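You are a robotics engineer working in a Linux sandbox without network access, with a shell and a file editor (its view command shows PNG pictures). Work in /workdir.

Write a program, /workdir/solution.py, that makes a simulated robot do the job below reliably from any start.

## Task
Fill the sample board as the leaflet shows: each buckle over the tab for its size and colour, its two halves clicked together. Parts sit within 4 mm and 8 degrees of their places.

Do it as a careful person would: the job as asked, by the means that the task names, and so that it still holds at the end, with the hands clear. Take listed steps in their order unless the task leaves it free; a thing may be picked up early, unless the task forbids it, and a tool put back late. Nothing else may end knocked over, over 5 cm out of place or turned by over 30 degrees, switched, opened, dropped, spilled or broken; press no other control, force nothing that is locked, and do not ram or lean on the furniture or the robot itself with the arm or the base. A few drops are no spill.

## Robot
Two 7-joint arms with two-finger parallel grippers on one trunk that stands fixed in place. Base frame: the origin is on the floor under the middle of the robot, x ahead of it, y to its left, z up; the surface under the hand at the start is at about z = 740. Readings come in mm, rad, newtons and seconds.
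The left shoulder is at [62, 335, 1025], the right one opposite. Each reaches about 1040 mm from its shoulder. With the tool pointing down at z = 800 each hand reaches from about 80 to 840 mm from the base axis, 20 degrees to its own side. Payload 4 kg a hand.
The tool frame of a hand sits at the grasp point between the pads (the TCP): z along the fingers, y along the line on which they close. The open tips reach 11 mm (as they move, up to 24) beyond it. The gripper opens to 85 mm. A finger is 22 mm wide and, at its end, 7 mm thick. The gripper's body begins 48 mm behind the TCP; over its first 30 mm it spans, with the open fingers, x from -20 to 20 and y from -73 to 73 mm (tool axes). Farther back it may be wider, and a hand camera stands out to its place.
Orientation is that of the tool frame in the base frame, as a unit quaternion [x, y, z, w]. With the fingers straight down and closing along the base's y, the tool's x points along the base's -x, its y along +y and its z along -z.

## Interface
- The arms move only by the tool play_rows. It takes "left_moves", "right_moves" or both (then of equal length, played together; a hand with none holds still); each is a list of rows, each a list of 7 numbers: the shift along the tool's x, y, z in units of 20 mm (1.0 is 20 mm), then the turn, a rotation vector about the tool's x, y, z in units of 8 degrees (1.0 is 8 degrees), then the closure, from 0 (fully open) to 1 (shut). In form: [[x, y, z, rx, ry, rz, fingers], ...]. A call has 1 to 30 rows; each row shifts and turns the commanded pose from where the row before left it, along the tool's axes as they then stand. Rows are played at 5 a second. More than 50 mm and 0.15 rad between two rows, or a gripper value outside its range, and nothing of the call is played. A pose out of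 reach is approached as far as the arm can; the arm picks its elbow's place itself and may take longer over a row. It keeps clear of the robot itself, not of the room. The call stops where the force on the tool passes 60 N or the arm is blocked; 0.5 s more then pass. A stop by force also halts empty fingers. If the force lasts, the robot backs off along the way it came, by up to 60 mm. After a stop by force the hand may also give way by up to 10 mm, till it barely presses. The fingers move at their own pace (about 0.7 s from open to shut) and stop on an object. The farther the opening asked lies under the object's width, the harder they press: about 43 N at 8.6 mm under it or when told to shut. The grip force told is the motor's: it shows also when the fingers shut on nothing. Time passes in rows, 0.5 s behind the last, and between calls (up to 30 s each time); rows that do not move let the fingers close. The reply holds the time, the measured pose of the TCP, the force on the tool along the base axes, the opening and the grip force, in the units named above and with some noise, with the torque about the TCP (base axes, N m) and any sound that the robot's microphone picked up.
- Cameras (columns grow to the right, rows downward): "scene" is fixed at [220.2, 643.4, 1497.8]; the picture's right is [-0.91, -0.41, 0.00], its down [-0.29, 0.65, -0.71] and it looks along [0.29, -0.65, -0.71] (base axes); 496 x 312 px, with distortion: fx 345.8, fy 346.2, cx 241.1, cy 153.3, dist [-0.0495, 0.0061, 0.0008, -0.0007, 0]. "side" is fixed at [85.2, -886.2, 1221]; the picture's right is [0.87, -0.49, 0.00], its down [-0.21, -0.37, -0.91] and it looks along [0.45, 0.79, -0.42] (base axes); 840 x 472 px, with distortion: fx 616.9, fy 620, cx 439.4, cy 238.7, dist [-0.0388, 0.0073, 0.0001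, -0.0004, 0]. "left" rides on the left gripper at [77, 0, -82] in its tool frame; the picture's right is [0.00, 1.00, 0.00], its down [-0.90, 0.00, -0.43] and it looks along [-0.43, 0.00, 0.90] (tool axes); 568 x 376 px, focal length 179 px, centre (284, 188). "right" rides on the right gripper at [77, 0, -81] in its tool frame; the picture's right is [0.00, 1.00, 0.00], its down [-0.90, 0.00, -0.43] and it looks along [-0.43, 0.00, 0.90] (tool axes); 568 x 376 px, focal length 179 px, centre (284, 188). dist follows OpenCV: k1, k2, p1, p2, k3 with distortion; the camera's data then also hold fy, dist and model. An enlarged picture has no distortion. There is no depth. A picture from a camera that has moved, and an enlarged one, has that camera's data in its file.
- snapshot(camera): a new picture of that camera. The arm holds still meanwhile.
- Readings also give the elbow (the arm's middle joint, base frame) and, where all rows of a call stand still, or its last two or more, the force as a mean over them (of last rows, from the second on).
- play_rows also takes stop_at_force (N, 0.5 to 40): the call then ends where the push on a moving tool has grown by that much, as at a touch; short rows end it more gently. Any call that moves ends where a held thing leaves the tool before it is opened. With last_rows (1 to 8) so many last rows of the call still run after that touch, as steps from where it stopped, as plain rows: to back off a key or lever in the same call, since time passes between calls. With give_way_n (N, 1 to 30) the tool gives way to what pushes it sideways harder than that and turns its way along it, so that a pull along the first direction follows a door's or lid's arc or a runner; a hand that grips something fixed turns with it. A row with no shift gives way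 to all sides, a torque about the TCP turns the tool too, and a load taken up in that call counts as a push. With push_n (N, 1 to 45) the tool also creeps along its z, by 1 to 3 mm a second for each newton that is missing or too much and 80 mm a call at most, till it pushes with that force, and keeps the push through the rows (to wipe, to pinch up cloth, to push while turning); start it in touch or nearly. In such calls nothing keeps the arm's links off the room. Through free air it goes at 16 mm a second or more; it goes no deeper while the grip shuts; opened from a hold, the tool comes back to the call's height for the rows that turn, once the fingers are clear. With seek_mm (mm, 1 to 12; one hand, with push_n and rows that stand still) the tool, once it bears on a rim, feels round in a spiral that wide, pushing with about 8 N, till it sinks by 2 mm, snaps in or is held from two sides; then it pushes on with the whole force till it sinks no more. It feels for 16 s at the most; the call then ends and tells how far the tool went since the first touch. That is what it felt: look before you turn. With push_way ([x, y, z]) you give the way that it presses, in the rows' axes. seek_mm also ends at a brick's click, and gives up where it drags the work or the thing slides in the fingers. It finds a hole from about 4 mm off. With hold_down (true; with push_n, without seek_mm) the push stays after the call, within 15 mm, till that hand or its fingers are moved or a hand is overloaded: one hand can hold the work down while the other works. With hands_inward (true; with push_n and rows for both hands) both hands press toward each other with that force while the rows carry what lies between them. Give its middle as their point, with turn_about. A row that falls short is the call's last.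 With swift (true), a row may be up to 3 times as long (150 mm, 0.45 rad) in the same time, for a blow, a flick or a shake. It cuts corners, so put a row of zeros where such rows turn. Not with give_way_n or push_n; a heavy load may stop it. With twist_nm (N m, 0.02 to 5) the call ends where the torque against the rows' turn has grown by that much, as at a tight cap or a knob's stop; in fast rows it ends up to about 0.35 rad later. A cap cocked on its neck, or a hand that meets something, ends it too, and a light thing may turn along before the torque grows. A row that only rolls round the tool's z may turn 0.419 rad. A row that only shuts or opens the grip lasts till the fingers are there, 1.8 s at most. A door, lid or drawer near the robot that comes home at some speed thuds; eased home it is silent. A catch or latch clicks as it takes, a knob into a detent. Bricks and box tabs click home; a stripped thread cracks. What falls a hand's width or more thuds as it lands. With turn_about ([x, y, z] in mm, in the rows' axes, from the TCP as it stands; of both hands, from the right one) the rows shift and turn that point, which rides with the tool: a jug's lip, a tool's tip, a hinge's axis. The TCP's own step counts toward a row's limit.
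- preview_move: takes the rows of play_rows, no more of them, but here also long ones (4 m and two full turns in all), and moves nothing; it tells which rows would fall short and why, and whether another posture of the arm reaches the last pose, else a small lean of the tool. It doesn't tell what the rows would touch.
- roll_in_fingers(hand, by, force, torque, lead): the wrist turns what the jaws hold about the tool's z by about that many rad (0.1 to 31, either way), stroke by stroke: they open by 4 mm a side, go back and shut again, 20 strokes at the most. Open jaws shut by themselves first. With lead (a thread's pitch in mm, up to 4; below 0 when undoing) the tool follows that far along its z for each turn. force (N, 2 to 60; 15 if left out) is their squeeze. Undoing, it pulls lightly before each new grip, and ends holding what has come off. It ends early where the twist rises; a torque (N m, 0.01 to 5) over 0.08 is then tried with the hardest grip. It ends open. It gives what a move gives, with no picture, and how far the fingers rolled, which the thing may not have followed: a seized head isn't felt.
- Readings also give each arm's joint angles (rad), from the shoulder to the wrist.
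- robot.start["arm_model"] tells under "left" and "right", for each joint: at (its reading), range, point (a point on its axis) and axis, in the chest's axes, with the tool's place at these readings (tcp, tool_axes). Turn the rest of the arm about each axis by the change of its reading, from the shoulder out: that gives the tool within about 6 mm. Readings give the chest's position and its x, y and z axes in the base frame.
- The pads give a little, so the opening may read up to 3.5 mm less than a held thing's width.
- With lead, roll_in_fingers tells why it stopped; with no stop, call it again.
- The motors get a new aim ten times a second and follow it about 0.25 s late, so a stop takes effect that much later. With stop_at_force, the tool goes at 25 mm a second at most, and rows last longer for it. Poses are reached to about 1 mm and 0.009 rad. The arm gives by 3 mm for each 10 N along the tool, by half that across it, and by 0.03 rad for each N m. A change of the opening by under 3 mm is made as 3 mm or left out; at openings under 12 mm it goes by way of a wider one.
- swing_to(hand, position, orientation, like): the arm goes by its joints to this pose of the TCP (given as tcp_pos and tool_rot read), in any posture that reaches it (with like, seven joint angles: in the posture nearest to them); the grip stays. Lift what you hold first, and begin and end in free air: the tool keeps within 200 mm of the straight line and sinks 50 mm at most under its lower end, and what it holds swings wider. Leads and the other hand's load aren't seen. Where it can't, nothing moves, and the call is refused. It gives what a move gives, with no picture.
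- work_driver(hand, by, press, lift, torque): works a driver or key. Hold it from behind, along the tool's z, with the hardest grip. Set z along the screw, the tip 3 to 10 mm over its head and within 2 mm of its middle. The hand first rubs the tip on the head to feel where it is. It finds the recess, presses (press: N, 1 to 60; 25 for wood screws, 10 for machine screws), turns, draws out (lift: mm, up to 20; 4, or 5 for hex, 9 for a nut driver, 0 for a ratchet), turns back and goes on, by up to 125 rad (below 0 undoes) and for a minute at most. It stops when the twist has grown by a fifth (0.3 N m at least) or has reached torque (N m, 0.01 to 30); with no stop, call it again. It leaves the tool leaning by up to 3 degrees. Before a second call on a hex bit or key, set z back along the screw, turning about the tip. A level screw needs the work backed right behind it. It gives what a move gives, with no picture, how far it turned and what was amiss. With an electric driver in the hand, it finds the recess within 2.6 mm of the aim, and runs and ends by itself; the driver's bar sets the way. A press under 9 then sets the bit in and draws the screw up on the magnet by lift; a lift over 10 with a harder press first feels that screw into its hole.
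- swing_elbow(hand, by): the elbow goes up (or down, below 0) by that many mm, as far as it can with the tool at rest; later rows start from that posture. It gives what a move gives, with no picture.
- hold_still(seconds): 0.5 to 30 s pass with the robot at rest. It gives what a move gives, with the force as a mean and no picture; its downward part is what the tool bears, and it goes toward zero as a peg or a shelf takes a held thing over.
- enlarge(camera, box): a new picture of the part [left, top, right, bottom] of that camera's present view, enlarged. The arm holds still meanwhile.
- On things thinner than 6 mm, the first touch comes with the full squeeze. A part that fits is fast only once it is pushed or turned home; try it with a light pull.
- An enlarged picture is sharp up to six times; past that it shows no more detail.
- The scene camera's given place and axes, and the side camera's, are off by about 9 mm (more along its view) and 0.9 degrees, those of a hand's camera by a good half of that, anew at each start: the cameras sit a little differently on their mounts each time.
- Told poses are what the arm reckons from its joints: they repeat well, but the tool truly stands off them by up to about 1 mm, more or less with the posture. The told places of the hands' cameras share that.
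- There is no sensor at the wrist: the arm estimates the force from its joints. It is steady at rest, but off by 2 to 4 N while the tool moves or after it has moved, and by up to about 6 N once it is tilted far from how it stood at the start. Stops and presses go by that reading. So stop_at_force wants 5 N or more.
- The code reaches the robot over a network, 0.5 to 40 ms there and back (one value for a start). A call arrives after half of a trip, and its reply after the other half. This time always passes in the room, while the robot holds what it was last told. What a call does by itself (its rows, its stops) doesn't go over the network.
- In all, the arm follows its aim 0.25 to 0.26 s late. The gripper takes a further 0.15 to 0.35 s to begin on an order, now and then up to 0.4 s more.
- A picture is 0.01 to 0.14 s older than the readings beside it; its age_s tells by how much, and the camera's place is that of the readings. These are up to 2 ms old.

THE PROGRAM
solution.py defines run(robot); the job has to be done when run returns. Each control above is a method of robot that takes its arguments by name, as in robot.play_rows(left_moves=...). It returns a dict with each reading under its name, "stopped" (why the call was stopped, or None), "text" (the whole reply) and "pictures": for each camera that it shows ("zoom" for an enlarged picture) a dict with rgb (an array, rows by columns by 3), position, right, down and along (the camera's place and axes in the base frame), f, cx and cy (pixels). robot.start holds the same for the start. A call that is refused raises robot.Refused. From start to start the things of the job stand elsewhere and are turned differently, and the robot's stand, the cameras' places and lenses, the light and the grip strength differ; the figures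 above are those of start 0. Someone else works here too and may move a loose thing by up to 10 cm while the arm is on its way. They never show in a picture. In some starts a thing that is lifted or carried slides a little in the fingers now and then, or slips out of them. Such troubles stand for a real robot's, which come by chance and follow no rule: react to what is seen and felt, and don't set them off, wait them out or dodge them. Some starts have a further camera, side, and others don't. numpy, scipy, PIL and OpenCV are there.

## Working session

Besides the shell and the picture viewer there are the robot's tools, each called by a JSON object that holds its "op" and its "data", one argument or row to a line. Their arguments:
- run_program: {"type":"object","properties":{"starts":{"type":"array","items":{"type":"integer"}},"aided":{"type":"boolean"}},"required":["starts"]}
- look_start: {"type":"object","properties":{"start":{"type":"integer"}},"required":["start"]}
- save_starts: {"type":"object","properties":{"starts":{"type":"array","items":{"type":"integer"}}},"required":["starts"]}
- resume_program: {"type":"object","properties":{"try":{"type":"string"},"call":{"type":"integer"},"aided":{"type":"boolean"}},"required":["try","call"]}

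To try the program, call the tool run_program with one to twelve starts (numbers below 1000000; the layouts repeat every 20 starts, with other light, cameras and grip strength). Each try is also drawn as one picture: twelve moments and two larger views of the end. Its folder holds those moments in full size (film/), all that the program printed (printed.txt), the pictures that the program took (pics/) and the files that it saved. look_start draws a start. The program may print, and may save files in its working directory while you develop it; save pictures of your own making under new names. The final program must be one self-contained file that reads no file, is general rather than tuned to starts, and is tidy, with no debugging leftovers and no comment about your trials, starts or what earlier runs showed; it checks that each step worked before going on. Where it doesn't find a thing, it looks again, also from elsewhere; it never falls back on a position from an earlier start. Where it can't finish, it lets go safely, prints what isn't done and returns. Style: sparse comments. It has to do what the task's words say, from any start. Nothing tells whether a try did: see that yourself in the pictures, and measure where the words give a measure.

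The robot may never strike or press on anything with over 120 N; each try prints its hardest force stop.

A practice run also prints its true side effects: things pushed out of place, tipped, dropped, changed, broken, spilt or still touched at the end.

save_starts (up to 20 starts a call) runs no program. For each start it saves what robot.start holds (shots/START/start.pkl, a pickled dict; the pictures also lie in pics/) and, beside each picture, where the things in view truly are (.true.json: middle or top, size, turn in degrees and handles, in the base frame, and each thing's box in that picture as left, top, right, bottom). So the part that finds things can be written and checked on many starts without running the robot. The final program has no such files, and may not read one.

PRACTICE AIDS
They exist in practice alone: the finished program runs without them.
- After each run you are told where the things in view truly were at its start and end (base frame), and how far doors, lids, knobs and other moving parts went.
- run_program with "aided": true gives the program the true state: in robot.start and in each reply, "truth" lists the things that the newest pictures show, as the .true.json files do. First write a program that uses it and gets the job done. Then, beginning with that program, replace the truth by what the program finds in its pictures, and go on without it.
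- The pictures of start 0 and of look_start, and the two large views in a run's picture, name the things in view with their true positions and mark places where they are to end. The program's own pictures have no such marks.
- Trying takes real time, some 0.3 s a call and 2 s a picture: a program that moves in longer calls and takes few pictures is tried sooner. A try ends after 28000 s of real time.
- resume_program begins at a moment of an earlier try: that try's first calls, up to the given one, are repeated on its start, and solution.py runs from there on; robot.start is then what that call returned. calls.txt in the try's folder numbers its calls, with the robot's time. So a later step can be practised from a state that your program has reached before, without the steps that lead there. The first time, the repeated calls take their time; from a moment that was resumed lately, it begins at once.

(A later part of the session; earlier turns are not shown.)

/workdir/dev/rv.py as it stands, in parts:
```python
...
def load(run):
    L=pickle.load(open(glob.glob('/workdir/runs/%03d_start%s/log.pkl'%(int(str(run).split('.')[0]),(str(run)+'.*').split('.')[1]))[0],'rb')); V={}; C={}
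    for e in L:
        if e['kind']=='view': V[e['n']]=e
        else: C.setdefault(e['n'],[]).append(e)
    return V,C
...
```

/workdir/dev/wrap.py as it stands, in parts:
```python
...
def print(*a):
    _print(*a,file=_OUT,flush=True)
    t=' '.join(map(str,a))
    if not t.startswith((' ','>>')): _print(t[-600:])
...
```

{"op": "run_program", "data": {
  "starts": [0,1,3,13,16,5],
  "aided": true
}}

```text
start 0: the program ran to its end; ended at 722 s after 476 calls; force stops 0; side effects: none; picture: runs/012_start0/film.png
truly, at the start (base frame, mm): wide black buckle body middle [497.0, 214.0, 755.0], turned -94.0 degrees; wide red buckle body middle [405.0, 302.0, 755.0], turned -94.0 degrees; wide teal buckle body middle [394.0, 138.0, 755.0], turned -94.0 degrees; narrow black buckle body middle [396.0, 220.0, 754.0], turned -94.0 degrees; narrow red buckle body middle [488.0, 132.0, 754.0], turned -94.0 degrees; narrow teal buckle body middle [499.0, 296.0, 754.0], turned -94.0 degrees; wide black buckle clip middle [395.0, -442.0, 755.0], turned -94.0 degrees; wide red buckle clip middle [508.0, -285.0, 755.0], turned -94.0 degrees; wide teal buckle clip middle [502.0, -367.0, 755.0], turned -94.0 degrees; narrow black buckle clip middle [493.0, -448.0, 754.0], turned -94.0 degrees; narrow red buckle clip middle [397.0, -360.0, 754.0], turned -94.0 degrees; narrow teal buckle clip middle [403.0, -278.0, 754.0], turned -94.0 degrees; buckle sample board middle [465.0, -80.0, 751.0], turned -90.0 degrees; buckle body board middle [445.0, 217.0, 744.0], turned -94.0 degrees; buckle clip board middle [452.0, -363.0, 744.0], turned -94.0 degrees
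truly, at the end (base frame, mm): wide black buckle body middle [549.0, 3.0, 757.0], turned -90.0 degrees; wide red buckle body middle [549.0, -80.0, 757.0], turned -90.0 degrees; wide teal buckle body middle [549.0, -163.0, 757.0], turned -90.0 degrees; narrow black buckle body middle [415.0, 4.0, 756.0], turned -90.0 degrees; narrow red buckle body middle [415.0, -80.0, 756.0], turned -90.0 degrees; narrow teal buckle body middle [415.0, -163.0, 756.0], turned -88.0 degrees; wide black buckle clip middle [526.0, 3.0, 757.0], turned -90.0 degrees; wide red buckle clip middle [525.0, -80.0, 757.0], turned -90.0 degrees; wide teal buckle clip middle [525.0, -163.0, 757.0], turned -90.0 degrees; narrow black buckle clip middle [392.0, 4.0, 756.0], turned -90.0 degrees; narrow red buckle clip middle [392.0, -80.0, 756.0], turned -90.0 degrees; narrow teal buckle clip middle [392.0, -164.0, 756.0], turned -88.0 degrees; buckle clip board middle [452.0, -363.0, 744.0], turned -94.0 degrees; buckle body board middle [445.0, 217.0, 744.0], turned -94.0 degrees
All six buckles are on their tabs and closed.
END sim 722 real 497 pictures 109 calls 476

start 1: the program ran to its end; ended at 839 s after 534 calls; force stops 0; side effects: none; picture: runs/012_start1/film.png
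truly, at the start (base frame, mm): wide black buckle body middle [605.0, 410.0, 755.0], turned -87.0 degrees; wide red buckle body middle [503.0, 487.0, 755.0], turned -87.0 degrees; wide teal buckle body middle [511.0, 323.0, 755.0], turned -87.0 degrees; narrow black buckle body middle [503.0, 405.0, 754.0], turned -87.0 degrees; narrow red buckle body middle [605.0, 328.0, 754.0], turned -87.0 degrees; narrow teal buckle body middle [597.0, 491.0, 754.0], turned -87.0 degrees; wide black buckle clip middle [482.0, -239.0, 755.0], turned -88.0 degrees; wide red buckle clip middle [578.0, -71.0, 755.0], turned -88.0 degrees; wide teal buckle clip middle [581.0, -153.0, 755.0], turned -88.0 degrees; narrow black buckle clip middle [581.0, -235.0, 754.0], turned -88.0 degrees; narrow red buckle clip middle [475.0, -157.0, 754.0], turned -88.0 degrees; narrow teal buckle clip middle [472.0, -75.0, 754.0], turned -88.0 degrees; buckle clip board middle [530.0, -155.0, 744.0], turned -88.0 degrees; buckle body board middle [553.0, 407.0, 744.0], turned -87.0 degrees; buckle sample board middle [565.0, 120.0, 751.0], turned -90.0 degrees
truly, at the end (base frame, mm): wide black buckle body middle [647.0, 203.0, 758.0], turned -90.0 degrees; wide red buckle body middle [647.0, 121.0, 758.0], turned -90.0 degrees; wide teal buckle body middle [647.0, 38.0, 757.0], turned -90.0 degrees; narrow black buckle body middle [514.0, 203.0, 756.0], turned -90.0 degrees; narrow red buckle body middle [513.0, 121.0, 756.0], turned -90.0 degrees; narrow teal buckle body middle [514.0, 38.0, 756.0], turned -90.0 degrees; wide black buckle clip middle [623.0, 203.0, 758.0], turned -90.0 degrees; wide red buckle clip middle [623.0, 121.0, 758.0], turned -90.0 degrees; wide teal buckle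 clip middle [624.0, 38.0, 757.0], turned -90.0 degrees; narrow black buckle clip middle [490.0, 203.0, 756.0], turned -90.0 degrees; narrow red buckle clip middle [490.0, 121.0, 756.0], turned -90.0 degrees; narrow teal buckle clip middle [490.0, 38.0, 756.0], turned -90.0 degrees; buckle body board middle [553.0, 407.0, 744.0], turned -87.0 degrees; teal cord lock barrel middle [710.0, -545.0, 764.0], turned -90.0 degrees; buckle clip board middle [530.0, -155.0, 744.0], turned -88.0 degrees
All six buckles are on their tabs and closed.
END sim 839 real 584 pictures 136 calls 534

start 3: the program ran to its end; ended at 815 s after 533 calls; force stops 0; side effects: none; picture: runs/012_start3/film.png
truly, at the start (base frame, mm): wide black buckle body middle [497.0, 364.0, 755.0], turned -94.0 degrees; wide red buckle body middle [405.0, 453.0, 755.0], turned -94.0 degrees; wide teal buckle body middle [394.0, 289.0, 755.0], turned -94.0 degrees; narrow black buckle body middle [396.0, 371.0, 754.0], turned -94.0 degrees; narrow red buckle body middle [488.0, 283.0, 754.0], turned -94.0 degrees; narrow teal buckle body middle [499.0, 446.0, 754.0], turned -94.0 degrees; wide black buckle clip middle [386.0, -296.0, 755.0], turned -87.0 degrees; wide red buckle clip middle [478.0, -126.0, 755.0], turned -87.0 degrees; wide teal buckle clip middle [483.0, -208.0, 755.0], turned -87.0 degrees; narrow black buckle clip middle [484.0, -290.0, 754.0], turned -87.0 degrees; narrow red buckle clip middle [378.0, -214.0, 754.0], turned -87.0 degrees; narrow teal buckle clip middle [373.0, -132.0, 754.0], turned -87.0 degrees; buckle clip board middle [433.0, -211.0, 744.0], turned -87.0 degrees; buckle sample board middle [465.0, 70.0, 751.0], turned -90.0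 degrees; buckle body board middle [445.0, 368.0, 744.0], turned -94.0 degrees; leaflet middle [788.0, 99.0, 873.0], turned -73.0 degrees
truly, at the end (base frame, mm): wide black buckle body middle [546.0, 155.0, 757.0], turned -90.0 degrees; wide red buckle body middle [547.0, 72.0, 758.0], turned -90.0 degrees; wide teal buckle body middle [547.0, -12.0, 758.0], turned -92.0 degrees; narrow black buckle body middle [413.0, 155.0, 756.0], turned -90.0 degrees; narrow red buckle body middle [414.0, 71.0, 756.0], turned -90.0 degrees; narrow teal buckle body middle [414.0, -12.0, 756.0], turned -92.0 degrees; wide black buckle clip middle [522.0, 155.0, 757.0], turned -90.0 degrees; wide red buckle clip middle [524.0, 72.0, 758.0], turned -90.0 degrees; wide teal buckle clip middle [523.0, -11.0, 758.0], turned -92.0 degrees; narrow black buckle clip middle [390.0, 155.0, 756.0], turned -90.0 degrees; narrow red buckle clip middle [390.0, 71.0, 756.0], turned -90.0 degrees; narrow teal buckle clip middle [391.0, -11.0, 756.0], turned -92.0 degrees; buckle body board middle [445.0, 368.0, 744.0], turned -94.0 degrees; buckle clip board middle [433.0, -211.0, 744.0], turned -87.0 degrees; teal cord lock barrel middle [610.0, -595.0, 764.0], turned -90.0 degrees; red cord lock barrel middle [670.0, -595.0, 764.0], turned -90.0 degrees
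Trying again: stopped in row 8 (left hand): the held thing left the tool; the commanded pose is now the measured one
All six buckles are on their tabs and closed.
END sim 815 real 585 pictures 128 calls 533

start 13: the program ran to its end; ended at 724 s after 481 calls; force stops 0; side effects: none; picture: runs/012_start13/film.png
truly, at the start (base frame, mm): wide black buckle body middle [597.0, 405.0, 755.0], turned -90.0 degrees; wide red buckle body middle [499.0, 487.0, 755.0], turned -90.0 degrees; wide teal buckle body middle [499.0, 323.0, 755.0], turned -90.0 degrees; narrow black buckle body middle [495.0, 405.0, 754.0], turned -90.0 degrees; narrow red buckle body middle [593.0, 323.0, 754.0], turned -90.0 degrees; narrow teal buckle body middle [593.0, 487.0, 754.0], turned -90.0 degrees; wide black buckle clip middle [494.0, -247.0, 755.0], turned -90.0 degrees; wide red buckle clip middle [596.0, -83.0, 755.0], turned -90.0 degrees; wide teal buckle clip middle [596.0, -165.0, 755.0], turned -90.0 degrees; narrow black buckle clip middle [592.0, -247.0, 754.0], turned -90.0 degrees; narrow red buckle clip middle [490.0, -165.0, 754.0], turned -90.0 degrees; narrow teal buckle clip middle [490.0, -83.0, 754.0], turned -90.0 degrees; buckle clip board middle [545.0, -165.0, 744.0], turned -90.0 degrees; buckle body board middle [545.0, 405.0, 744.0], turned -90.0 degrees; buckle sample board middle [565.0, 120.0, 751.0], turned -90.0 degrees
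truly, at the end (base frame, mm): wide black buckle body middle [647.0, 204.0, 758.0], turned -90.0 degrees; wide red buckle body middle [647.0, 122.0, 757.0], turned -90.0 degrees; wide teal buckle body middle [647.0, 38.0, 758.0], turned -92.0 degrees; narrow black buckle body middle [513.0, 206.0, 756.0], turned -91.0 degrees; narrow red buckle body middle [513.0, 122.0, 756.0], turned -91.0 degrees; narrow teal buckle body middle [514.0, 38.0, 756.0], turned -93.0 degrees; wide black buckle clip middle [624.0, 204.0, 758.0], turned -90.0 degrees; wide red buckle clip middle [624.0, 122.0, 757.0], turned -90.0 degrees; wide teal buckle clip middle [623.0, 39.0, 758.0], turned -92.0 degrees; narrow black buckle clip middle [489.0, 206.0, 756.0], turned -91.0 degrees; narrow red buckle clip middle [490.0, 122.0, 756.0], turned -91.0 degrees; narrow teal buckle clip middle [490.0, 39.0, 756.0], turned -93.0 degrees; buckle body board middle [545.0, 405.0, 744.0], turned -90.0 degrees; teal cord lock barrel middle [710.0, -545.0, 764.0], turned -90.0 degrees; buckle clip board middle [545.0, -165.0, 744.0], turned -90.0 degrees
All six buckles are on their tabs and closed.
END sim 724 real 515 pictures 109 calls 481

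start 16: the program ran to its end; ended at 880 s after 574 calls; force stops 0; side effects: none; picture: runs/012_start16/film.png
truly, at the start (base frame, mm): wide black buckle body middle [447.0, 205.0, 755.0], turned -90.0 degrees; wide red buckle body middle [349.0, 287.0, 755.0], turned -90.0 degrees; wide teal buckle body middle [349.0, 123.0, 755.0], turned -90.0 degrees; narrow black buckle body middle [345.0, 205.0, 754.0], turned -90.0 degrees; narrow red buckle body middle [443.0, 123.0, 754.0], turned -90.0 degrees; narrow teal buckle body middle [443.0, 287.0, 754.0], turned -90.0 degrees; wide black buckle clip middle [291.0, -443.0, 755.0], turned -91.0 degrees; wide red buckle clip middle [397.0, -281.0, 755.0], turned -91.0 degrees; wide teal buckle clip middle [395.0, -363.0, 755.0], turned -91.0 degrees; narrow black buckle clip middle [390.0, -445.0, 754.0], turned -91.0 degrees; narrow red buckle clip middle [289.0, -361.0, 754.0], turned -91.0 degrees; narrow teal buckle clip middle [291.0, -279.0, 754.0], turned -91.0 degrees; buckle sample board middle [415.0, -80.0, 751.0], turned -90.0 degrees; buckle body board middle [395.0, 205.0, 744.0], turned -90.0 degrees; buckle clip board middle [344.0, -362.0, 744.0], turned -91.0 degrees; leaflet middle [765.0, -179.0, 873.0], turned -83.0 degrees
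truly, at the end (base frame, mm): wide black buckle body middle [496.0, 3.0, 757.0], turned -90.0 degrees; wide red buckle body middle [496.0, -81.0, 757.0], turned -90.0 degrees; wide teal buckle body middle [496.0, -165.0, 757.0], turned -90.0 degrees; narrow black buckle body middle [363.0, 3.0, 756.0], turned -88.0 degrees; narrow red buckle body middle [363.0, -81.0, 756.0], turned -90.0 degrees; narrow teal buckle body middle [363.0, -164.0, 756.0], turned -89.0 degrees; wide black buckle clip middle [473.0, 3.0, 757.0], turned -90.0 degrees; wide red buckle clip middle [472.0, -81.0, 757.0], turned -90.0 degrees; wide teal buckle clip middle [473.0, -165.0, 757.0], turned -90.0 degrees; narrow black buckle clip middle [340.0, 2.0, 756.0], turned -88.0 degrees; narrow red buckle clip middle [340.0, -81.0, 756.0], turned -90.0 degrees; narrow teal buckle clip middle [340.0, -164.0, 756.0], turned -89.0 degrees; buckle clip board middle [344.0, -362.0, 744.0], turned -91.0 degrees; buckle body board middle [395.0, 205.0, 744.0], turned -90.0 degrees; teal cord lock barrel middle [560.0, -745.0, 764.0], turned -90.0 degrees
Trying again: stopped in row 6 (left hand): the held thing left the tool; the commanded pose is now the measured one
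Trying again: the narrow teal clip was not gripped as meant
Trying again: the right arm fell short
Trying again: the narrow red clip was not gripped as meant
Trying again: the right arm fell short
Trying again: stopped in row 6 (right hand): the held thing left the tool; the commanded pose is now the measured one
Trying again: the right arm fell short
Trying again: the right arm fell short
Trying again: the right arm fell short
All six buckles are on their tabs and closed.
END sim 880 real 592 pictures 129 calls 574

start 5: the program ran to its end; ended at 759 s after 497 calls; force stops 0; side effects: none; picture: runs/012_start5/film.png
truly, at the start (base frame, mm): wide black buckle body middle [460.0, 348.0, 755.0], turned -89.0 degrees; wide red buckle body middle [361.0, 428.0, 755.0], turned -89.0 degrees; wide teal buckle body middle [364.0, 264.0, 755.0], turned -89.0 degrees; narrow black buckle body middle [359.0, 346.0, 754.0], turned -89.0 degrees; narrow red buckle body middle [458.0, 266.0, 754.0], turned -89.0 degrees; narrow teal buckle body middle [456.0, 430.0, 754.0], turned -89.0 degrees; wide black buckle clip middle [323.0, -295.0, 755.0], turned -90.0 degrees; wide red buckle clip middle [424.0, -130.0, 755.0], turned -90.0 degrees; wide teal buckle clip middle [425.0, -212.0, 755.0], turned -90.0 degrees; narrow black buckle clip middle [422.0, -294.0, 754.0], turned -90.0 degrees; narrow red buckle clip middle [319.0, -213.0, 754.0], turned -90.0 degrees; narrow teal buckle clip middle [319.0, -131.0, 754.0], turned -90.0 degrees; buckle body board middle [408.0, 347.0, 744.0], turned -89.0 degrees; buckle clip board middle [374.0, -212.0, 744.0], turned -90.0 degrees; lining middle [776.0, 438.0, 759.0], its own corners [[747.0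, 498.0, 741.0], [673.0, 377.0, 752.0], [860.0, 433.0, 741.0], [782.0, 556.0, 741.0]], 30% lying open; buckle sample board middle [415.0, 70.0, 751.0], turned -90.0 degrees
truly, at the end (base frame, mm): wide black buckle body middle [497.0, 153.0, 757.0], turned -90.0 degrees; wide red buckle body middle [497.0, 69.0, 757.0], turned -90.0 degrees; wide teal buckle body middle [495.0, -14.0, 757.0], turned -90.0 degrees; narrow black buckle body middle [362.0, 153.0, 756.0], turned -89.0 degrees; narrow red buckle body middle [363.0, 69.0, 756.0], turned -89.0 degrees; narrow teal buckle body middle [363.0, -14.0, 756.0], turned -90.0 degrees; wide black buckle clip middle [473.0, 153.0, 757.0], turned -90.0 degrees; wide red buckle clip middle [473.0, 69.0, 757.0], turned -90.0 degrees; wide teal buckle clip middle [471.0, -14.0, 757.0], turned -90.0 degrees; narrow black buckle clip middle [339.0, 152.0, 756.0], turned -89.0 degrees; narrow red buckle clip middle [339.0, 68.0, 756.0], turned -89.0 degrees; narrow teal buckle clip middle [339.0, -14.0, 756.0], turned -90.0 degrees; buckle body board middle [408.0, 347.0, 744.0], turned -89.0 degrees; teal cord lock barrel middle [560.0, -595.0, 764.0], turned -90.0 degrees; buckle clip board middle [374.0, -212.0, 744.0], turned -90.0 degrees; red cord lock barrel middle [620.0, -595.0, 764.0], turned -90.0 degrees
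All six buckles are on their tabs and closed.
END sim 759 real 529 pictures 115 calls 497
```

```bash
cd /workdir && for s in 0 13 3; do echo == $s; grep -E "CAL|>> (bring|slide|pinch)|fit_board" runs/012_start$s/trace.txt | awk '/CAL/{print} />>/{n=$2" "$3" "$4" "$5} /fit_board/{if(n) printf "%s: %s %s %s | ", n,$3,$4,$8}'; echo; done; grep -n -B14 -A6 "Trying again" runs/012_start16/trace.txt | cut -c1-190 | sed -n 22,120p
```

```text
== 0
  CAL mount 5.8 2.0 0.1 -0.2 0.1 -0.7 board 466.0 -80.2 750.2 0.0 0.0 0.2 scatter 0.16 6
  CAL mount -1.4 1.3 0.1 -0.6 -0.1 0.1 board 465.8 -80.4 749.5 0.0 0.0 0.3 scatter 0.17 6
bring wide teal body: 465.6 -80.1 0.2 | bring wide red body: 465.3 -80.6 0.4 | bring wide black body: 466.0 -80.7 0.4 | bring wide teal clip: 466.2 -79.9 0.2 | bring wide red clip: 466.5 -80.0 0.2 | bring wide black clip: 467.0 -80.3 0.3 | bring narrow teal body: 466.4 -79.5 0.3 | bring narrow red body: 466.9 -79.6 0.3 | bring narrow black body: 467.3 -79.7 0.3 | bring narrow teal clip: 467.3 -79.2 0.2 | bring narrow red clip: 467.5 -79.8 0.2 | bring narrow black clip: 468.1 -79.5 0.2 | pinch narrow black clip: 467.6 -79.9 0.1 | 
== 13
  CAL mount -4.6 -6.0 9.4 -0.0 -0.1 0.4 board 565.3 121.1 750.1 0.0 0.0 0.0 scatter 0.16 6
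  CAL mount -2.7 -0.1 -3.9 -0.4 -0.1 -0.3 board 564.8 120.9 750.0 0.0 0.0 0.0 scatter 0.17 6
bring wide teal body: 564.9 121.0 0.1 | bring wide red body: 564.9 120.7 0.0 | bring wide black body: 564.8 120.6 0.0 | bring wide teal clip: 565.5 121.4 0.0 | bring wide red clip: 565.5 120.9 0.0 | bring wide black clip: 565.3 120.6 0.0 | bring narrow teal body: 565.1 121.1 0.0 | bring narrow red body: 565.2 120.7 0.0 | bring narrow black body: 565.5 120.8 0.0 | bring narrow teal clip: 565.5 121.2 -0.1 | bring narrow red clip: 566.5 122.0 0.2 | bring narrow black clip: 566.5 121.4 0.2 | pinch narrow black clip: 565.7 121.6 0.2 | 
== 3
  CAL mount -1.9 2.4 -6.9 -0.1 0.1 0.6 board 465.3 72.5 750.4 0.0 0.0 0.2 scatter 0.20 6
  CAL mount -1.5 -2.9 -0.3 0.1 0.5 0.1 board 464.8 72.0 750.4 0.0 0.0 -0.0 scatter 0.33 6
bring wide teal body: 464.6 71.9 0.0 | bring wide teal body: 464.7 72.0 0.0 | bring wide teal body: 465.1 71.8 -0.0 | bring wide teal body: 464.7 72.1 0.0 | bring wide red body: 464.7 72.2 -0.1 | bring wide black body: 464.7 72.0 -0.0 | bring wide teal clip: 465.3 72.2 0.1 | bring wide red clip: 465.6 72.0 0.1 | bring wide black clip: 465.6 71.8 0.1 | bring narrow teal body: 465.3 72.1 0.0 | bring narrow red body: 464.9 71.8 -0.0 | bring narrow black body: 464.7 71.8 0.0 | bring narrow teal clip: 465.5 72.5 0.1 | bring narrow red clip: 466.3 72.5 0.2 | bring narrow black clip: 466.3 72.8 0.3 | pinch narrow black clip: 465.4 72.4 0.1 | 
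--
285-    #77 fit_board 414.8 -81.3 749.7 0.1 0.0 -0.3 | d -0.5 -0.0 0.4 0.1 0.0 0.0 | s 0.98 n 300
286-    #78 fit_part black 340.4 1.1 781.2 0.5 -0.6 -0.0 | d -0.1 0.1 0.2 0.5 -0.2 0.1 | s 0.99 n 112
287-    l centre_on 0.5 0.1 -25.0 0.8 -0.8 0.7
288-    l align off -0.1 0.1 0.2 0.0 0.1 -0.1
289-    l feel True off 0.7 1.0 2.0 0.2 0.0 0.0 F [0.5, 1.8, 1.3]
290-    l grip 49 -> 49.5 N 0.1 z 775.3 F [0.3, 0.6, 1.0]
291-    #79 fit_part black 341.0 2.1 749.9 0.0 0.0 -0.4 | d 0.8 0.1 0.7 0.0 0.0 -0.2 | s 0.95 n 140
292->> bring narrow teal clip t=526 call 330
293-    plan right (-14, True, 33, 8) tilt 0 layby
294-    #80 fit_part teal 292.3 -280.0 749.1 -0.0 -0.1 -1.2 | d -2.5 0.9 1.8 -0.0 -0.1 -1.0 | s 0.88 n 185
295-    r align off -0.1 -0.2 -0.1 -0.2 0.3 0.1
296-    REACH time_s: 539.3 left_tcp_pos: [380.1, 449.6, 1030.3] left_tool_rot: [0.001, 1.0, 0.0, 0.001] left_wrist_force: [0.9, -1.1, 0.0] left_wrist_torque: [0.35, -0.09, -0.04] left_openi
297-    r feel False off 0.5 0.6 8.2 0.1 -0.1 0.1 F [0.6, 0.3, 2.1]
298-    r grip 23 -> 23.5 N 0.7 z 784.2 F [0.9, -0.6, 5.6]
299:Trying again: the narrow teal clip was not gripped as meant
300->> withdraw t=541 call 339
301-    r grip 32 -> 31.2 N 0.1 z 784.3 F [1.1, -0.2, 1.6]
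302->> bring narrow teal clip t=545 call 341
303->> search narrow teal clip t=545 call 341
304->> survey t=545 call 341
305-    #81 fit_part red 291.0 -363.3 747.3 -0.0 -0.0 -1.3 | d 1.8 -1.2 0.0 -0.0 -0.0 0.0 | s 0.71 n 99
--
354-    r grip 85 -> 85.2 N 0.0 z 771.7 F [-0.6, 0.1, 1.8]
355-    #91 fit_part teal 340.5 -165.4 750.5 -0.0 0.0 0.5 | d -0.8 0.4 1.2 -0.0 0.0 0.2 | s 0.86 n 83
356-    #91 fit_part teal 340.1 -165.4 750.4 -0.1 0.0 0.9 | d 0.4 0.8 1.1 -0.1 0.0 0.3 | s 0.78 n 77
357-    #91 fit_part teal 340.4 -165.0 751.3 -1.4 -1.3 1.3 | d 0.7 0.2 0.4 -1.3 -1.3 0.7 | s 0.92 n 89
358-    #91 fit_part teal 340.7 -164.4 752.1 0.6 -0.5 0.7 | d 2.3 -0.0 0.5 0.6 -15.5 0.2 | s 0.89 n 87
359-    #91 fit_part teal 340.5 -165.0 751.4 -1.2 -1.3 1.2 | d -1.3 -0.5 -1.0 -1.2 13.7 0.8 | s 0.92 n 89
360-    #91 fit_part teal 341.1 -163.4 753.7 3.8 0.6 -0.2 | d 1.2 -0.2 1.3 -11.2 0.4 -0.9 | s 0.87 n 85
361-    #91 fit_part teal 340.4 -165.0 751.3 -1.4 -1.3 1.3 | d 0.5 1.2 -0.8 13.6 -1.4 0.5 | s 0.91 n 89
362->> bring narrow red clip t=623 call 393
363-    plan right (-14, True, 33, 8) tilt 0 layby
364-    #92 fit_part red 290.3 -362.0 749.0 -0.1 -0.1 -1.1 | d -0.7 1.2 1.7 -0.1 -0.1 0.2 | s 0.86 n 182
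365-    REACH time_s: 628.9 left_tcp_pos: [380.1, 449.6, 1030.3] left_tool_rot: [0.001, 1.0, 0.001, 0.001] left_wrist_force: [1.3, -0.4, -0.1] left_wrist_torque: [0.32, -0.15, 0.02] left_ope
366-    REACH time_s: 629.6 left_tcp_pos: [380.2, 449.6, 1030.3] left_tool_rot: [0.001, 1.0, 0.0, 0.001] left_wrist_force: [1.2, -0.4, 0.0] left_wrist_torque: [0.3, -0.17, 0.04] left_opening
367-    REACH time_s: 630.4 left_tcp_pos: [380.1, 449.6, 1030.3] left_tool_rot: [0.001, 1.0, 0.0, 0.001] left_wrist_force: [1.3, -0.3, 0.0] left_wrist_torque: [0.29, -0.17, 0.03] left_openin
368:Trying again: the right arm fell short
369->> withdraw t=630 call 398
370-    r grip 57 -> 57.2 N 0.1 z 791.7 F [1.1, -0.9, 0.6]
371->> bring narrow red clip t=634 call 400
372->> search narrow red clip t=634 call 400
373->> survey t=634 call 400
374-    #93 fit_part black 391.6 -447.5 747.4 -0.0 -0.0 -1.3 | d -0.4 0.5 0.1 -0.0 -0.0 -0.1 | s 0.89 n 89
375-    #93 search_parts red narrow clip (290 -363 0)
376-    #93 fit_part red 290.5 -362.6 747.3 -0.0 -0.0 -1.0 | d -0.3 0.6 0.0 -0.0 -0.0 -1.0 | s 0.92 n 134
377-    plan right (-14, True, 33, 3) tilt 0 layby
378-    #94 fit_part red 290.3 -361.8 749.0 -0.0 -0.1 -1.2 | d -0.2 0.8 1.7 -0.0 -0.1 -0.2 | s 0.89 n 188
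379-    REACH time_s: 638.8 left_tcp_pos: [380.1, 449.6, 1030.3] left_tool_rot: [0.001, 1.0, 0.0, 0.001] left_wrist_force: [1.4, -0.6, 0.4] left_wrist_torque: [0.3, -0.09, 0.02] left_opening
380-    REACH time_s: 640.8 left_tcp_pos: [380.1, 449.6, 1030.3] left_tool_rot: [0.001, 1.0, 0.0, 0.001] left_wrist_force: [1.4, -0.6, 0.4] left_wrist_torque: [0.3, -0.09, 0.03] left_opening
381-    REACH time_s: 641.5 left_tcp_pos: [380.1, 449.6, 1030.3] left_tool_rot: [0.001, 1.0, 0.0, 0.001] left_wrist_force: [1.4, -0.6, 0.4] left_wrist_torque: [0.29, -0.09, 0.02] left_openin
382-    REACH time_s: 642.3 left_tcp_pos: [380.1, 449.6, 1030.3] left_tool_rot: [0.001, 1.0, 0.0, 0.001] left_wrist_force: [1.4, -0.6, 0.4] left_wrist_torque: [0.29, -0.09, 0.03] left_openin
383-    r align off 2.7 -0.8 1.0 0.2 0.8 0.2
384-    REACH time_s: 643.4 left_tcp_pos: [380.1, 449.6, 1030.3] left_tool_rot: [0.001, 1.0, 0.0, 0.001] left_wrist_force: [1.4, -0.6, 0.4] left_wrist_torque: [0.3, -0.08, 0.02] left_opening
385-    r feel False off 4.1 -0.6 9.0 0.0 0.8 0.2 F [0.6, -0.7, 1.9]
386-    r grip 23 -> 22.5 N 0.0 z 784.4 F [0.2, -0.9, 3.4]
387:Trying again: the narrow red clip was not gripped as meant
388->> withdraw t=645 call 411
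389-    r grip 30 -> 30.5 N 0.2 z 783.9 F [-1.5, 0.3, 2.1]
390->> bring narrow red clip t=649 call 413
391->> search narrow red clip t=649 call 413
392->> survey t=649 call 413
393-    #95 fit_part black 391.7 -447.2 747.4 -0.0 -0.0 -1.3 | d 0.1 0.4 0.1 -0.0 -0.0 0.0 | s 0.85 n 86
394-    #95 search_parts red narrow clip (290 -363 0)
395-    #95 fit_part red 290.4 -362.6 747.3 -0.0 -0.0 -1.0 | d -0.3 0.5 -0.0 -0.0 -0.0 -1.0 | s 0.92 n 134
396-    plan right (-22, True, 33, 3) tilt 0 layby
397-    #96 fit_part red 290.3 -362.5 749.0 -0.0 -0.2 -1.1 | d -0.1 0.1 1.7 -0.0 -0.2 -0.2 | s 0.88 n 182
398-    REACH time_s: 653.3 left_tcp_pos: [380.1, 449.6, 1030.3] left_tool_rot: [0.001, 1.0, 0.0, 0.001] left_wrist_force: [1.2, -0.2, 0.4] left_wrist_torque: [0.09, -0.03, -0.08] left_openi
399-    REACH time_s: 654.2 left_tcp_pos: [380.1, 449.6, 1030.3] left_tool_rot: [0.001, 1.0, 0.0, 0.001] left_wrist_force: [1.2, -0.3, 0.3] left_wrist_torque: [0.1, -0.01, -0.08] left_openin
400-    REACH time_s: 655.0 left_tcp_pos: [380.2, 449.6, 1030.3] left_tool_rot: [0.001, 1.0, 0.0, 0.001] left_wrist_force: [1.3, -0.3, 0.3] left_wrist_torque: [0.09, 0.02, -0.07] left_openin
401:Trying again: the right arm fell short
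402->> withdraw t=655 call 420
403-    r grip 48 -> 47.5 N 0.0 z 802.2 F [1.8, 0.4, 1.4]
404->> bring narrow red clip t=658 call 422
405->> search narrow red clip t=658 call 422
406->> survey t=658 call 422
407-    #97 fit_part black 392.0 -447.3 747.4 -0.0 -0.0 -1.1 | d 0.2 -0.1 0.1 -0.0 -0.0 0.2 | s 0.90 n 89
408-    #97 search_parts red narrow clip (291 -362 0)
409-    #97 fit_part red 290.8 -362.7 747.2 -0.0 -0.0 -1.2 | d -1.3 -0.3 -0.1 -0.0 -0.0 -1.2 | s 0.89 n 129
410-    plan right (-6, True, 33, 3) tilt 0 layby
411-    #98 fit_part red 290.5 -362.2 749.1 -0.1 -0.1 -1.2 | d -0.2 0.4 1.8 -0.1 -0.1 0.1 | s 0.93 n 201
412-    r align off 0.0 -0.5 0.5 0.1 0.4 0.3
413-    r feel False off 1.3 0.3 0.6 -0.2 0.1 -0.2 F [0.0, 1.1, 0.3]
414-    r grip 23 -> 32.8 N 23.1 z 775.4 F [0.2, 0.7, 0.4]
415-    #99 fit_part red 290.3 -362.8 749.1 -0.6 -0.2 -1.0 | d 0.7 0.2 -0.2 -0.5 -0.0 0.2 | s 0.83 n 126
416-    #99 fit_part red 290.3 -362.8 749.1 -0.6 -0.3 -1.0 | d 0.7 0.2 -0.2 -0.5 -0.0 0.2 | s 0.82 n 122
417-    #99 fit_part red 290.4 -362.8 749.2 -0.5 -0.3 -1.0 | d 0.5 0.2 1.6 -0.5 -15.1 0.2 | s 0.79 n 121
418-    #99 fit_part red 290.4 -362.8 749.1 -0.6 -0.3 -1.0 | d 0.4 0.2 -2.0 -0.5 14.9 0.3 | s 0.83 n 127
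419-    r centre_on -0.6 -0.0 -26.5 -0.4 -0.1 0.4
420-    STOPPED stopped in row 6 (right hand): the held thing left the tool; the commanded pose is now the measured one
421:Trying again: stopped in row 6 (right hand): the held thing left the tool; the commanded pose is now the measured one
422->> withdraw t=673 call 434
423-    r grip 31 -> 30.8 N 0.1 z 806.5 F [0.3, -1.0, -0.4]
424->> bring narrow red clip t=676 call 436
425->> search narrow red clip t=676 call 436
426->> survey t=676 call 436
427-    #100 fit_part black 391.6 -447.3 747.4 -0.0 -0.0 -1.0 | d -0.5 -0.0 0.1 -0.0 -0.0 0.0 | s 0.89 n 89
428-    #100 search_parts red narrow clip (288 -363 0)
429-    #100 fit_part red 288.9 -363.4 747.2 -0.0 -0.0 -1.3 | d -0.2 -0.3 -0.0 -0.0 -0.0 -1.3 | s 0.92 n 134
```

```bash
cd /workdir && awk '/>> slide_in/{p=1} />> bring/{p=0} p' runs/012_start0/trace.txt | cut -c1-150 | sed -n 1,62p; grep -m3 -i "reach" runs/012_start16/calls.txt | cut -c1-600; sed -n 335,338p runs/012_start16/calls.txt | cut -c1-400
```

```text
>> slide_in wide teal clip wide teal body t=184 call 115
    plan right (-14, True, 46, 8) tilt 0 seat
    #36 fit_part teal 474.8 -163.5 750.2 -0.0 -0.1 0.3 | d 0.3 -0.6 0.6 -0.0 -0.1 0.1 | s 0.86 n 233
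    #36 fit_part teal 522.0 -162.7 750.1 -0.0 -0.1 0.3 | d -0.7 0.4 0.5 -0.0 -0.1 0.0 | s 0.87 n 162
    r align off -0.3 0.3 0.4 0.1 -0.1 -0.2
    r feel False off -0.4 -0.4 0.2 0.1 -0.1 -0.2 F [1.4, -3.8, 0.5]
    r grip 36 -> 46.1 N 38.5 z 775.1 F [1.4, -2.6, 1.5]
    #37 fit_part teal 474.7 -163.9 750.3 -0.3 -0.5 -0.1 | d -0.9 -0.4 -0.4 -0.1 -0.5 -0.5 | s 0.93 n 188
    r centre_on -0.7 -0.0 -25.4 -0.4 -0.4 -0.3
    #38 fit_part teal 522.2 -162.5 750.1 0.0 0.0 0.4 | d -0.7 0.2 0.6 0.0 0.0 0.1 | s 0.90 n 112
    r align off 0.2 0.1 -0.2 -0.0 0.1 -0.1
    r feel False off -0.9 0.7 -0.3 0.0 0.2 0.4 F [0.2, -2.6, 3.5]
    #39 fit_part teal 522.1 -161.9 750.3 -0.0 -0.2 -0.5 | d -0.8 0.5 0.8 -0.0 -0.2 -0.8 | s 0.85 n 132
    r align off -0.1 0.8 0.1 -0.2 -0.3 -0.2
    r feel False off -2.3 -1.1 -0.4 -0.0 0.5 0.1 F [-3.2, -1.9, 1.6]
    r grip 62 -> 62.1 N 0.0 z 775.0 F [1.1, -1.8, 0.5]
>> pinch wide teal clip wide teal body t=210 call 135
    plan right (11.5, False, 81, 2.0) tilt 0 seat
    #40 fit_part teal 522.5 -163.3 749.9 0.0 0.1 0.1 | d 0.3 -0.9 0.4 0.0 0.1 0.5 | s 0.97 n 121
    #40 fit_part teal 521.1 -163.5 750.2 -0.0 -0.1 0.2 | d 0.4 -0.5 0.7 -0.0 -0.1 0.5 | s 0.91 n 105
    r align off -0.1 0.0 -0.2 0.2 -0.2 -0.2
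    r feel False off -0.1 -0.4 1.0 0.0 0.3 -0.2 F [1.4, -2.9, 1.2]
    HEARD snap
    r grip 75 -> 80.9 N 20.8 z 770.5 F [0.8, -1.8, 2.9]
    r grip 85 -> 85.3 N 0.1 z 769.5 F [0.8, -1.1, -0.2]
    #41 fit_part teal 522.8 -163.5 749.9 0.0 0.0 0.3 | d 0.2 -0.0 0.4 0.0 0.0 0.2 | s 0.92 n 110
    #41 fit_part teal 522.6 -163.4 750.4 -0.1 -0.0 0.5 | d 1.6 0.5 0.9 -0.1 -0.0 0.3 | s 0.96 n 95
>> slide_in wide red clip wide red body t=259 call 165
    plan right (-14, True, 46, 8) tilt 0 seat
    #46 fit_part red 475.7 -80.3 750.3 -0.0 0.0 0.4 | d 1.1 -0.3 0.7 -0.0 0.0 0.2 | s 0.90 n 240
    #46 fit_part red 523.2 -79.8 750.1 -0.1 -0.1 0.6 | d 0.5 -0.1 0.6 -0.1 -0.1 0.1 | s 0.90 n 170
    r align off -0.6 0.4 -0.6 -0.2 -0.0 0.1
    r feel False off 0.0 -0.2 -0.1 0.5 -0.2 0.1 F [0.3, -2.2, -0.3]
    r grip 36 -> 46.1 N 37.6 z 774.7 F [0.9, -2.0, -0.2]
    #47 fit_part red 476.0 -80.7 750.4 0.1 -0.3 0.6 | d -0.7 -0.0 -0.2 0.1 -0.3 -0.0 | s 0.91 n 186
    r centre_on -0.9 -0.0 -24.8 -0.4 -0.1 -0.1
    #48 fit_part red 523.5 -79.9 750.0 -0.0 0.0 0.7 | d -0.7 -0.1 0.4 -0.0 0.0 0.1 | s 0.85 n 106
    r align off -0.3 -0.2 -0.5 -0.5 -0.2 0.3
    r feel False off -0.3 0.8 0.3 0.1 -0.0 -0.3 F [0.5, -2.3, 0.4]
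    #49 fit_part red 523.3 -79.6 750.4 -0.0 0.1 0.5 | d -0.8 0.3 0.8 -0.0 0.1 -0.2 | s 0.79 n 124
    r align off 0.2 0.0 0.5 -0.1 0.6 0.5
    r feel False off -3.0 0.6 -0.6 -0.3 -0.1 -0.3 F [-4.0, -0.7, 0.1]
    r grip 62 -> 62.1 N 0.1 z 774.4 F [0.6, -0.4, 0.0]
>> pinch wide red clip wide red body t=290 call 189
    plan right (11.5, False, 81, 2.0) tilt 0 seat
    #50 fit_part red 523.0 -80.4 749.8 0.0 0.0 0.2 | d -0.4 -0.3 0.3 0.0 0.0 -0.3 | s 0.85 n 111
    #50 fit_part red 521.7 -80.0 750.3 -0.0 -0.1 0.4 | d 0.3 -0.6 0.8 -0.0 -0.1 0.2 | s 0.95 n 111
    r align off 0.1 0.1 0.1 -0.1 0.1 -0.2
    r feel False off 0.1 -0.2 0.4 -0.1 0.1 -0.2 F [1.0, -3.0, 1.0]
    HEARD snap
    r grip 75 -> 80.9 N 20.5 z 769.9 F [-0.5, 0.2, 2.1]
    r grip 85 -> 85.3 N 0.0 z 768.8 F [1.1, -1.3, 0.3]
    #51 fit_part red 523.0 -80.6 750.0 0.0 0.1 0.1 | d -0.0 -0.0 0.4 0.0 0.1 -0.1 | s 0.92 n 110
    #51 fit_part red 522.9 -80.3 750.5 -0.1 -0.1 0.3 | d 1.3 0.1 0.9 -0.1 -0.1 -0.1 | s 0.94 n 97
>> slide_in wide black clip wide black body t=338 call 216
    plan right (-14, True, 46, 8) tilt 0 seat
    #56 fit_part black 475.1 1.8 750.1 0.0 0.0 0.7 | d 0.5 -0.9 0.5 0.0 0.0 0.5 | s 0.89 n 250
    #56 fit_part black 523.2 2.8 749.7 -0.0 -0.0 0.3 | d 0.5 -0.3 0.2 -0.0 -0.0 0.1 | s 0.94 n 176
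    r align off -0.1 0.3 -0.7 -0.0 -0.2 -0.2
    r feel False off 0.2 0.2 0.0 -0.2 0.2 0.4 F [1.4, -2.5, 0.7]
    r grip 36 -> 46.1 N 38.1 z 774.5 F [1.1, -2.1, 0.1]
    #57 fit_part black 475.6 1.7 750.0 -0.2 -0.3 1.1 | d -0.6 0.1 -0.3 -0.2 -0.2 0.2 | s 0.89 n 182
335 535.6 s play_rows
336 536.8 s play_rows
337 538.1 s play_rows
338 539.3 s play_rows
```

```bash
cd /workdir && cat dev/reach.py | head -60; python - <<'EOF'
import pickle
s=pickle.load(open('/workdir/shots/16/start.pkl','rb'))
for j in s['arm_model']['right']['joints'] if 'joints' in s['arm_model']['right'] else [s['arm_model']['right']]: print(j)
EOF
```

```text
import json,glob,numpy as np
S={'L':np.array([62,333,1025.]),'R':np.array([60,-333,1025.])}
def dist(h,p,a):
    a=np.radians(a); w=np.array([p[0]-330*np.sin(a),p[1],751+330*np.cos(a)]); return np.linalg.norm(w-S[h])
def need(h,p,R=712):
    for a in range(0,40):
        if dist(h,p,a)<R: return a
    return 99
for s in range(20):
    th={}
    for f in glob.glob(f'shots/{s}/pics/*.true.json'):
        for t in json.load(open(f))['things']: th[t['name']]=t
    B=th['buckle sample board']['centre']; o=[]
    for n,t in th.items():
        w=n.split()
        if w[-1] not in('body','clip'): continue
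        x=B[0]+(98 if w[0]=='wide' else -39); y=B[1]+{'black':83,'red':0,'teal':-83}[w[1]]
        c=np.array(t['centre'],float)
        if w[-1]=='body': c[0]+=17
        else: c[0]-=17; x-=58 if w[0]=='wide' else 51
        r={h:(need(h,c),need(h,[x,y])) for h in S}
        if min(max(v) for v in r.values())>0: o.append((w[0][0]+w[1][0]+w[-1][0],r))
    print(s,B[:2],o)
{'at': [0.55467, 0.52046, 1.11666, 1.49348, -0.46949, 1.41703, -2.56145], 'range': [[-3.05433, 3.05433], [-2.19911, 2.19911], [-3.05433, 3.05433], [0.03491, 2.53073], [-3.05433, 3.05433], [-2.04204, 2.04204], [-3.05433, 3.05433]], 'point': [[60.0, -330.0, -128.4], [62.8, -334.6, 0.0], [155.1, -284.9, 182.5], [246.8, -224.8, 362.2], [422.0, -332.7, 328.0], [509.7, -389.9, 312.0], [510.2, -389.9, 144.6]], 'axis': [[0.0, 0.0, 1.0], [-0.5267, 0.8501, 0.0], [-0.4227, -0.2619, -0.8676], [0.4316, 0.7836, -0.4469], [-0.8271, 0.5415, 0.1505], [0.5478, 0.8366, 0.0005], [-0.0025, 0.001, 1.0]], 'slides': [False, False, False, False, False, False, False], 'tcp': [510.6, -390.0, 2.5], 'tool_axes': [[-1.0, -0.0005, -0.0025], [-0.0005, 1.0, -0.001], [0.0025, -0.001, -1.0]]}
```

```bash
cd /workdir && awk '/>> bring wide teal body/{p=1} />> bring wide red body/{p=0} p' runs/012_start3/trace.txt | cut -c1-150 | grep -v "fit_part \(red\|black\)" | sed -n 5,70p; for s in 0 1 5 13 16; do echo "== $s: $(grep '^>>' runs/012_start$s/trace.txt | awk '{printf "%s%s%s%s ", substr($2,1,4), substr($3,1,1), substr($4,1,1), substr($5,1,1)}' | sed 's/tc//g')"; done
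```

```text
    #15 fit_part teal 366.8 292.4 748.3 -0.0 0.0 -3.8 | d -0.9 3.4 -0.1 -0.0 0.0 -3.8 | s 0.77 n 104
    #15 fit_part teal 366.1 289.7 740.5 -0.0 0.0 -3.6 | d -1.8 2.8 0.1 -0.0 0.0 -3.6 | s 0.61 n 81
    #15 fit_part teal 475.8 449.6 748.2 -0.0 0.0 -3.5 | d -1.3 0.6 -0.2 -0.0 0.0 -3.5 | s 0.82 n 69
    #15 search_parts red narrow body (464 284 0) ; wide body (377 454 0) ; narrow body (507 284 -180) ; narrow clip (481 285 170) ; narrow clip (492 2
    #15 search_parts black wide body (470 365 0) ; narrow body (372 373 0) ; wide body (520 362 170) ; narrow body (476 365 0) ; narrow body (517 360 
    plan left (41, True, 46, 8) tilt 0 seat
    #16 fit_part teal 367.3 292.2 747.6 -0.0 0.2 -3.9 | d 0.6 -0.2 -0.8 -0.0 0.2 -0.1 | s 0.87 n 163
    l align off 0.4 -0.1 0.6 0.1 0.3 -0.5
    l feel False off -0.4 -0.3 -0.5 0.1 0.3 0.1 F [-0.5, -1.4, 1.7]
    l grip 36 -> 46.0 N 28.4 z 771.4 F [-0.4, -1.7, 1.3]
    #17 fit_part teal 367.6 292.3 748.1 0.2 0.2 -3.9 | d 0.7 -0.6 1.1 0.2 0.0 -0.0 | s 0.92 n 130
    l centre_on 1.2 -0.3 -22.9 0.1 -0.3 -0.1
    STOPPED stopped in row 8 (left hand): the held thing left the tool; the commanded pose is now the measured one
Trying again: stopped in row 8 (left hand): the held thing left the tool; the commanded pose is now the measured one
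>> withdraw t=78 call 43
    l grip 44 -> 44.4 N 0.1 z 804.9 F [-1.7, -0.5, 3.1]
>> bring wide teal body t=81 call 45
>> search wide teal body t=81 call 45
>> find_board t=81 call 45
    #18 fit_board 464.6 71.9 750.3 0.1 0.1 0.0 | d -0.2 -0.1 -0.1 0.1 0.1 0.1 | s 0.90 n 384
>> survey t=83 call 47
    #19 search_parts teal wide body (424 194 -9) ; wide clip (457 188 170) ; narrow clip (447 192 -180) ; narrow clip (452 192 0) ; wide clip (451 189
    #19 fit_part teal 423.8 192.6 750.3 0.0 -0.0 -9.1 | d -0.3 -2.2 -0.1 0.0 -0.0 0.9 | s 0.91 n 114
    #19 search_parts red 
    #19 search_parts black 
    plan left (41, True, 46, 8) tilt 0 seat
    #20 fit_part teal 424.1 192.2 749.8 -0.0 0.1 -9.4 | d 0.4 -0.4 -0.6 -0.0 0.1 -0.3 | s 0.77 n 146
    #20 fit_part teal 424.1 192.2 749.9 0.1 0.3 -9.5 | d 0.4 -0.4 -0.4 0.1 0.3 -0.4 | s 0.76 n 144
    #20 fit_part teal 424.1 192.2 749.9 0.1 0.3 -9.5 | d 5.5 -0.3 -9.4 0.1 -14.7 -0.3 | s 0.75 n 143
    #20 fit_part teal 424.1 192.2 749.8 0.1 0.2 -9.4 | d -0.2 -0.4 3.1 0.0 15.2 -0.3 | s 0.77 n 146
    #20 fit_part teal 424.1 192.2 749.8 0.3 0.2 -9.4 | d 1.8 -3.2 -3.1 -14.7 0.2 -0.3 | s 0.77 n 148
    #20 fit_part teal 424.1 192.2 750.0 0.0 0.4 -9.5 | d 1.8 2.5 -3.1 15.0 0.4 -0.3 | s 0.76 n 143
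    l align off -0.1 0.3 0.5 0.0 -0.1 0.0
    l feel False off -0.5 -0.2 -0.8 0.0 0.0 -0.5 F [-0.4, -2.1, 3.0]
    l grip 36 -> 46.0 N 28.4 z 773.4 F [-0.6, -2.2, 2.4]
    #21 fit_part teal 424.3 192.7 750.2 -0.0 0.1 -9.8 | d 0.2 0.1 0.7 -0.1 0.1 -0.3 | s 0.87 n 125
    l centre_on 0.8 -0.0 -22.9 -0.1 0.0 0.1
    #22 fit_board 464.7 72.0 750.7 0.1 -0.0 0.0 | d 0.1 0.1 0.3 0.1 -0.0 0.0 | s 0.97 n 190
    #23 fit_part teal 518.2 -8.7 778.7 -0.3 2.4 -0.1 | d -1.4 1.0 -3.7 -0.2 2.0 -0.2 | s 0.68 n 100
    #23 fit_part teal 523.5 -9.8 763.6 -0.6 -18.3 -0.1 | d 4.0 -0.1 -18.7 -0.5 -18.7 -0.3 | s 0.99 n 156
    l centre_on 2.6 -0.3 -28.5 -0.6 -18.7 -0.2
>> into_lay_by wide teal body t=102 call 62
    #24 fit_board 465.1 71.8 750.7 0.1 0.1 -0.0 | d 0.4 -0.2 0.2 0.1 0.1 -0.1 | s 0.97 n 181
    #25 fit_part teal 468.2 -10.7 778.8 0.3 2.1 0.3 | d -1.5 -0.3 -3.5 -0.1 2.0 0.1 | s 0.61 n 90
    #25 fit_part teal 472.4 -10.4 767.2 0.2 -11.6 0.2 | d 2.7 -0.1 -15.1 -0.2 -11.6 0.1 | s 0.63 n 97
    #25 fit_part teal 471.4 -10.5 770.0 0.1 -7.6 0.1 | d 6.3 -0.2 -22.1 -0.3 -22.6 -0.1 | s 0.59 n 89
    #25 fit_part teal 473.6 -10.2 763.7 -0.4 -18.8 -0.2 | d 0.4 0.0 -8.4 -0.8 -3.8 -0.2 | s 0.89 n 141
    l centre_on 2.5 -0.1 -28.4 -0.8 -18.8 -0.2
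    l align off -0.2 -0.5 -0.2 0.6 -0.1 0.3
    l feel True off 0.4 -0.3 20.1 0.3 0.5 0.1 F [-0.4, -0.3, 1.8]
    l grip 62 -> 62.4 N 0.0 z 792.2 F [0.2, 0.6, 1.2]
>> bring wide teal body t=114 call 72
    plan left (41, True, 46, 8) tilt 0 seat
    #26 fit_part teal 473.0 -10.6 750.1 0.1 0.1 0.2 | d 2.9 0.6 -0.3 0.1 0.1 0.2 | s 0.79 n 149
    l align off 0.4 0.2 0.2 0.3 0.2 0.0
    l feel False off -0.8 1.1 0.1 0.3 0.2 0.0 F [-1.6, -0.8, 2.8]
    l grip 36 -> 46.0 N 27.8 z 774.9 F [-0.5, -1.2, 2.7]
    #27 fit_part teal 470.7 -9.2 751.7 0.5 -0.5 0.0 | d -1.8 1.0 1.9 0.3 -0.7 -0.1 | s 0.75 n 109
    #27 fit_part teal 470.5 -9.2 752.2 0.4 -0.0 0.0 | d -2.0 1.0 2.4 0.3 -0.2 -0.1 | s 0.75 n 109
    #27 fit_part teal 474.1 -9.9 760.0 0.3 14.5 -0.3 | d 0.2 0.2 -0.4 0.2 -0.7 -0.5 | s 0.78 n 96
    #27 fit_part teal 470.6 -9.2 751.9 0.4 -0.3 -0.0 | d 0.1 1.0 13.1 0.3 14.5 -0.2 | s 0.74 n 108
    l centre_on -1.1 -0.1 -22.5 0.1 -0.8 -0.1
    #28 fit_board 464.7 72.1 750.6 0.1 -0.0 0.0 | d -0.4 0.3 0.2 0.1 -0.0 0.1 | s 0.98 n 189
    #29 fit_part teal 521.7 -10.1 780.0 -0.4 0.6 -0.3 | d 2.1 0.5 -1.6 -0.3 0.8 -0.3 | s 0.97 n 140
    l centre_on 1.0 0.2 -24.6 -0.2 -0.0 -0.5
    l align off 0.0 -0.1 0.4 -0.1 0.3 -0.0
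== 0: caliN find1 cali1 find1 brinwtb searwtb surv3 brinwrb brinwbb brinw searw surv9 intow slidw pincw brinwrc intowrc slidwrc pincwrc brinwbc intowbc slidwbc pincwbc brinntb brinnrb brinnbb brinn inton slidn pincn brinnrc intonrc slidnrc pincnrc brinnbc intonbc slidnbc pincnbc insp4 find4 
== 1: cali1 find1 cali7 find8 cali2 find2 brinwtb searwtb surv3 brinwrb brinwbb intowbb brinwbb brinw searw surv1 intow slidw pincw brinwrc intowrc slidwrc pincwrc brinwbc searwbc surv2 surv2 surv2 surv2 surv2 surv2 surv2 surv2 surv2 surv2 intowbc slidwbc pincwbc brinntb brinnrb brinnbb brinn inton find3 find3 slidn pincn brinnrc intonrc find4 slidnrc pincnrc brinnbc intonbc find4 slidnbc pincnbc insp5 find5 
== 5: caliN find1 cali1 find1 brinwtb searwtb surv3 brinwrb brinwbb brinw searw surv9 intow slidw pincw brinwrc intowrc slidwrc pincwrc brinwbc intowbc slidwbc pincwbc brinntb brinnrb brinnbb brinn searn surv3 surv3 surv3 surv3 surv3 surv3 inton slidn pincn brinnrc intonrc slidnrc pincnrc brinnbc intonbc slidnbc pincnbc insp4 find4 
== 13: caliN find1 cali1 find1 brinwtb searwtb surv3 brinwrb brinwbb brinw searw surv8 intow slidw pincw brinwrc intowrc slidwrc pincwrc brinwbc intowbc slidwbc pincwbc brinntb brinnrb brinnbb brinn inton slidn pincn brinnrc intonrc slidnrc pincnrc brinnbc intonbc slidnbc pincnbc insp4 find4 
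== 16: cali1 find2 cali1 find1 brinwtb searwtb surv3 brinwrb brinwbb brinw searw surv9 intow slidw pincw brinwrc intowrc slidwrc pincwrc brinwbc intowbc slidwbc pincwbc brinntb with2 brinntb searntb surv2 brinnrb brinnbb brinn with3 brinn searn surv3 inton slidn pincn brinnrc with3 brinnrc searnrc surv4 with4 brinnrc searnrc surv4 with4 brinnrc searnrc surv4 with4 brinnrc searnrc surv4 with4 brinnrc searnrc surv4 with4 brinnrc searnrc surv4 with4 brinnrc searnrc surv4 intonrc slidnrc pincnrc brinnbc intonbc slidnbc pincnbc insp5 find5 
```

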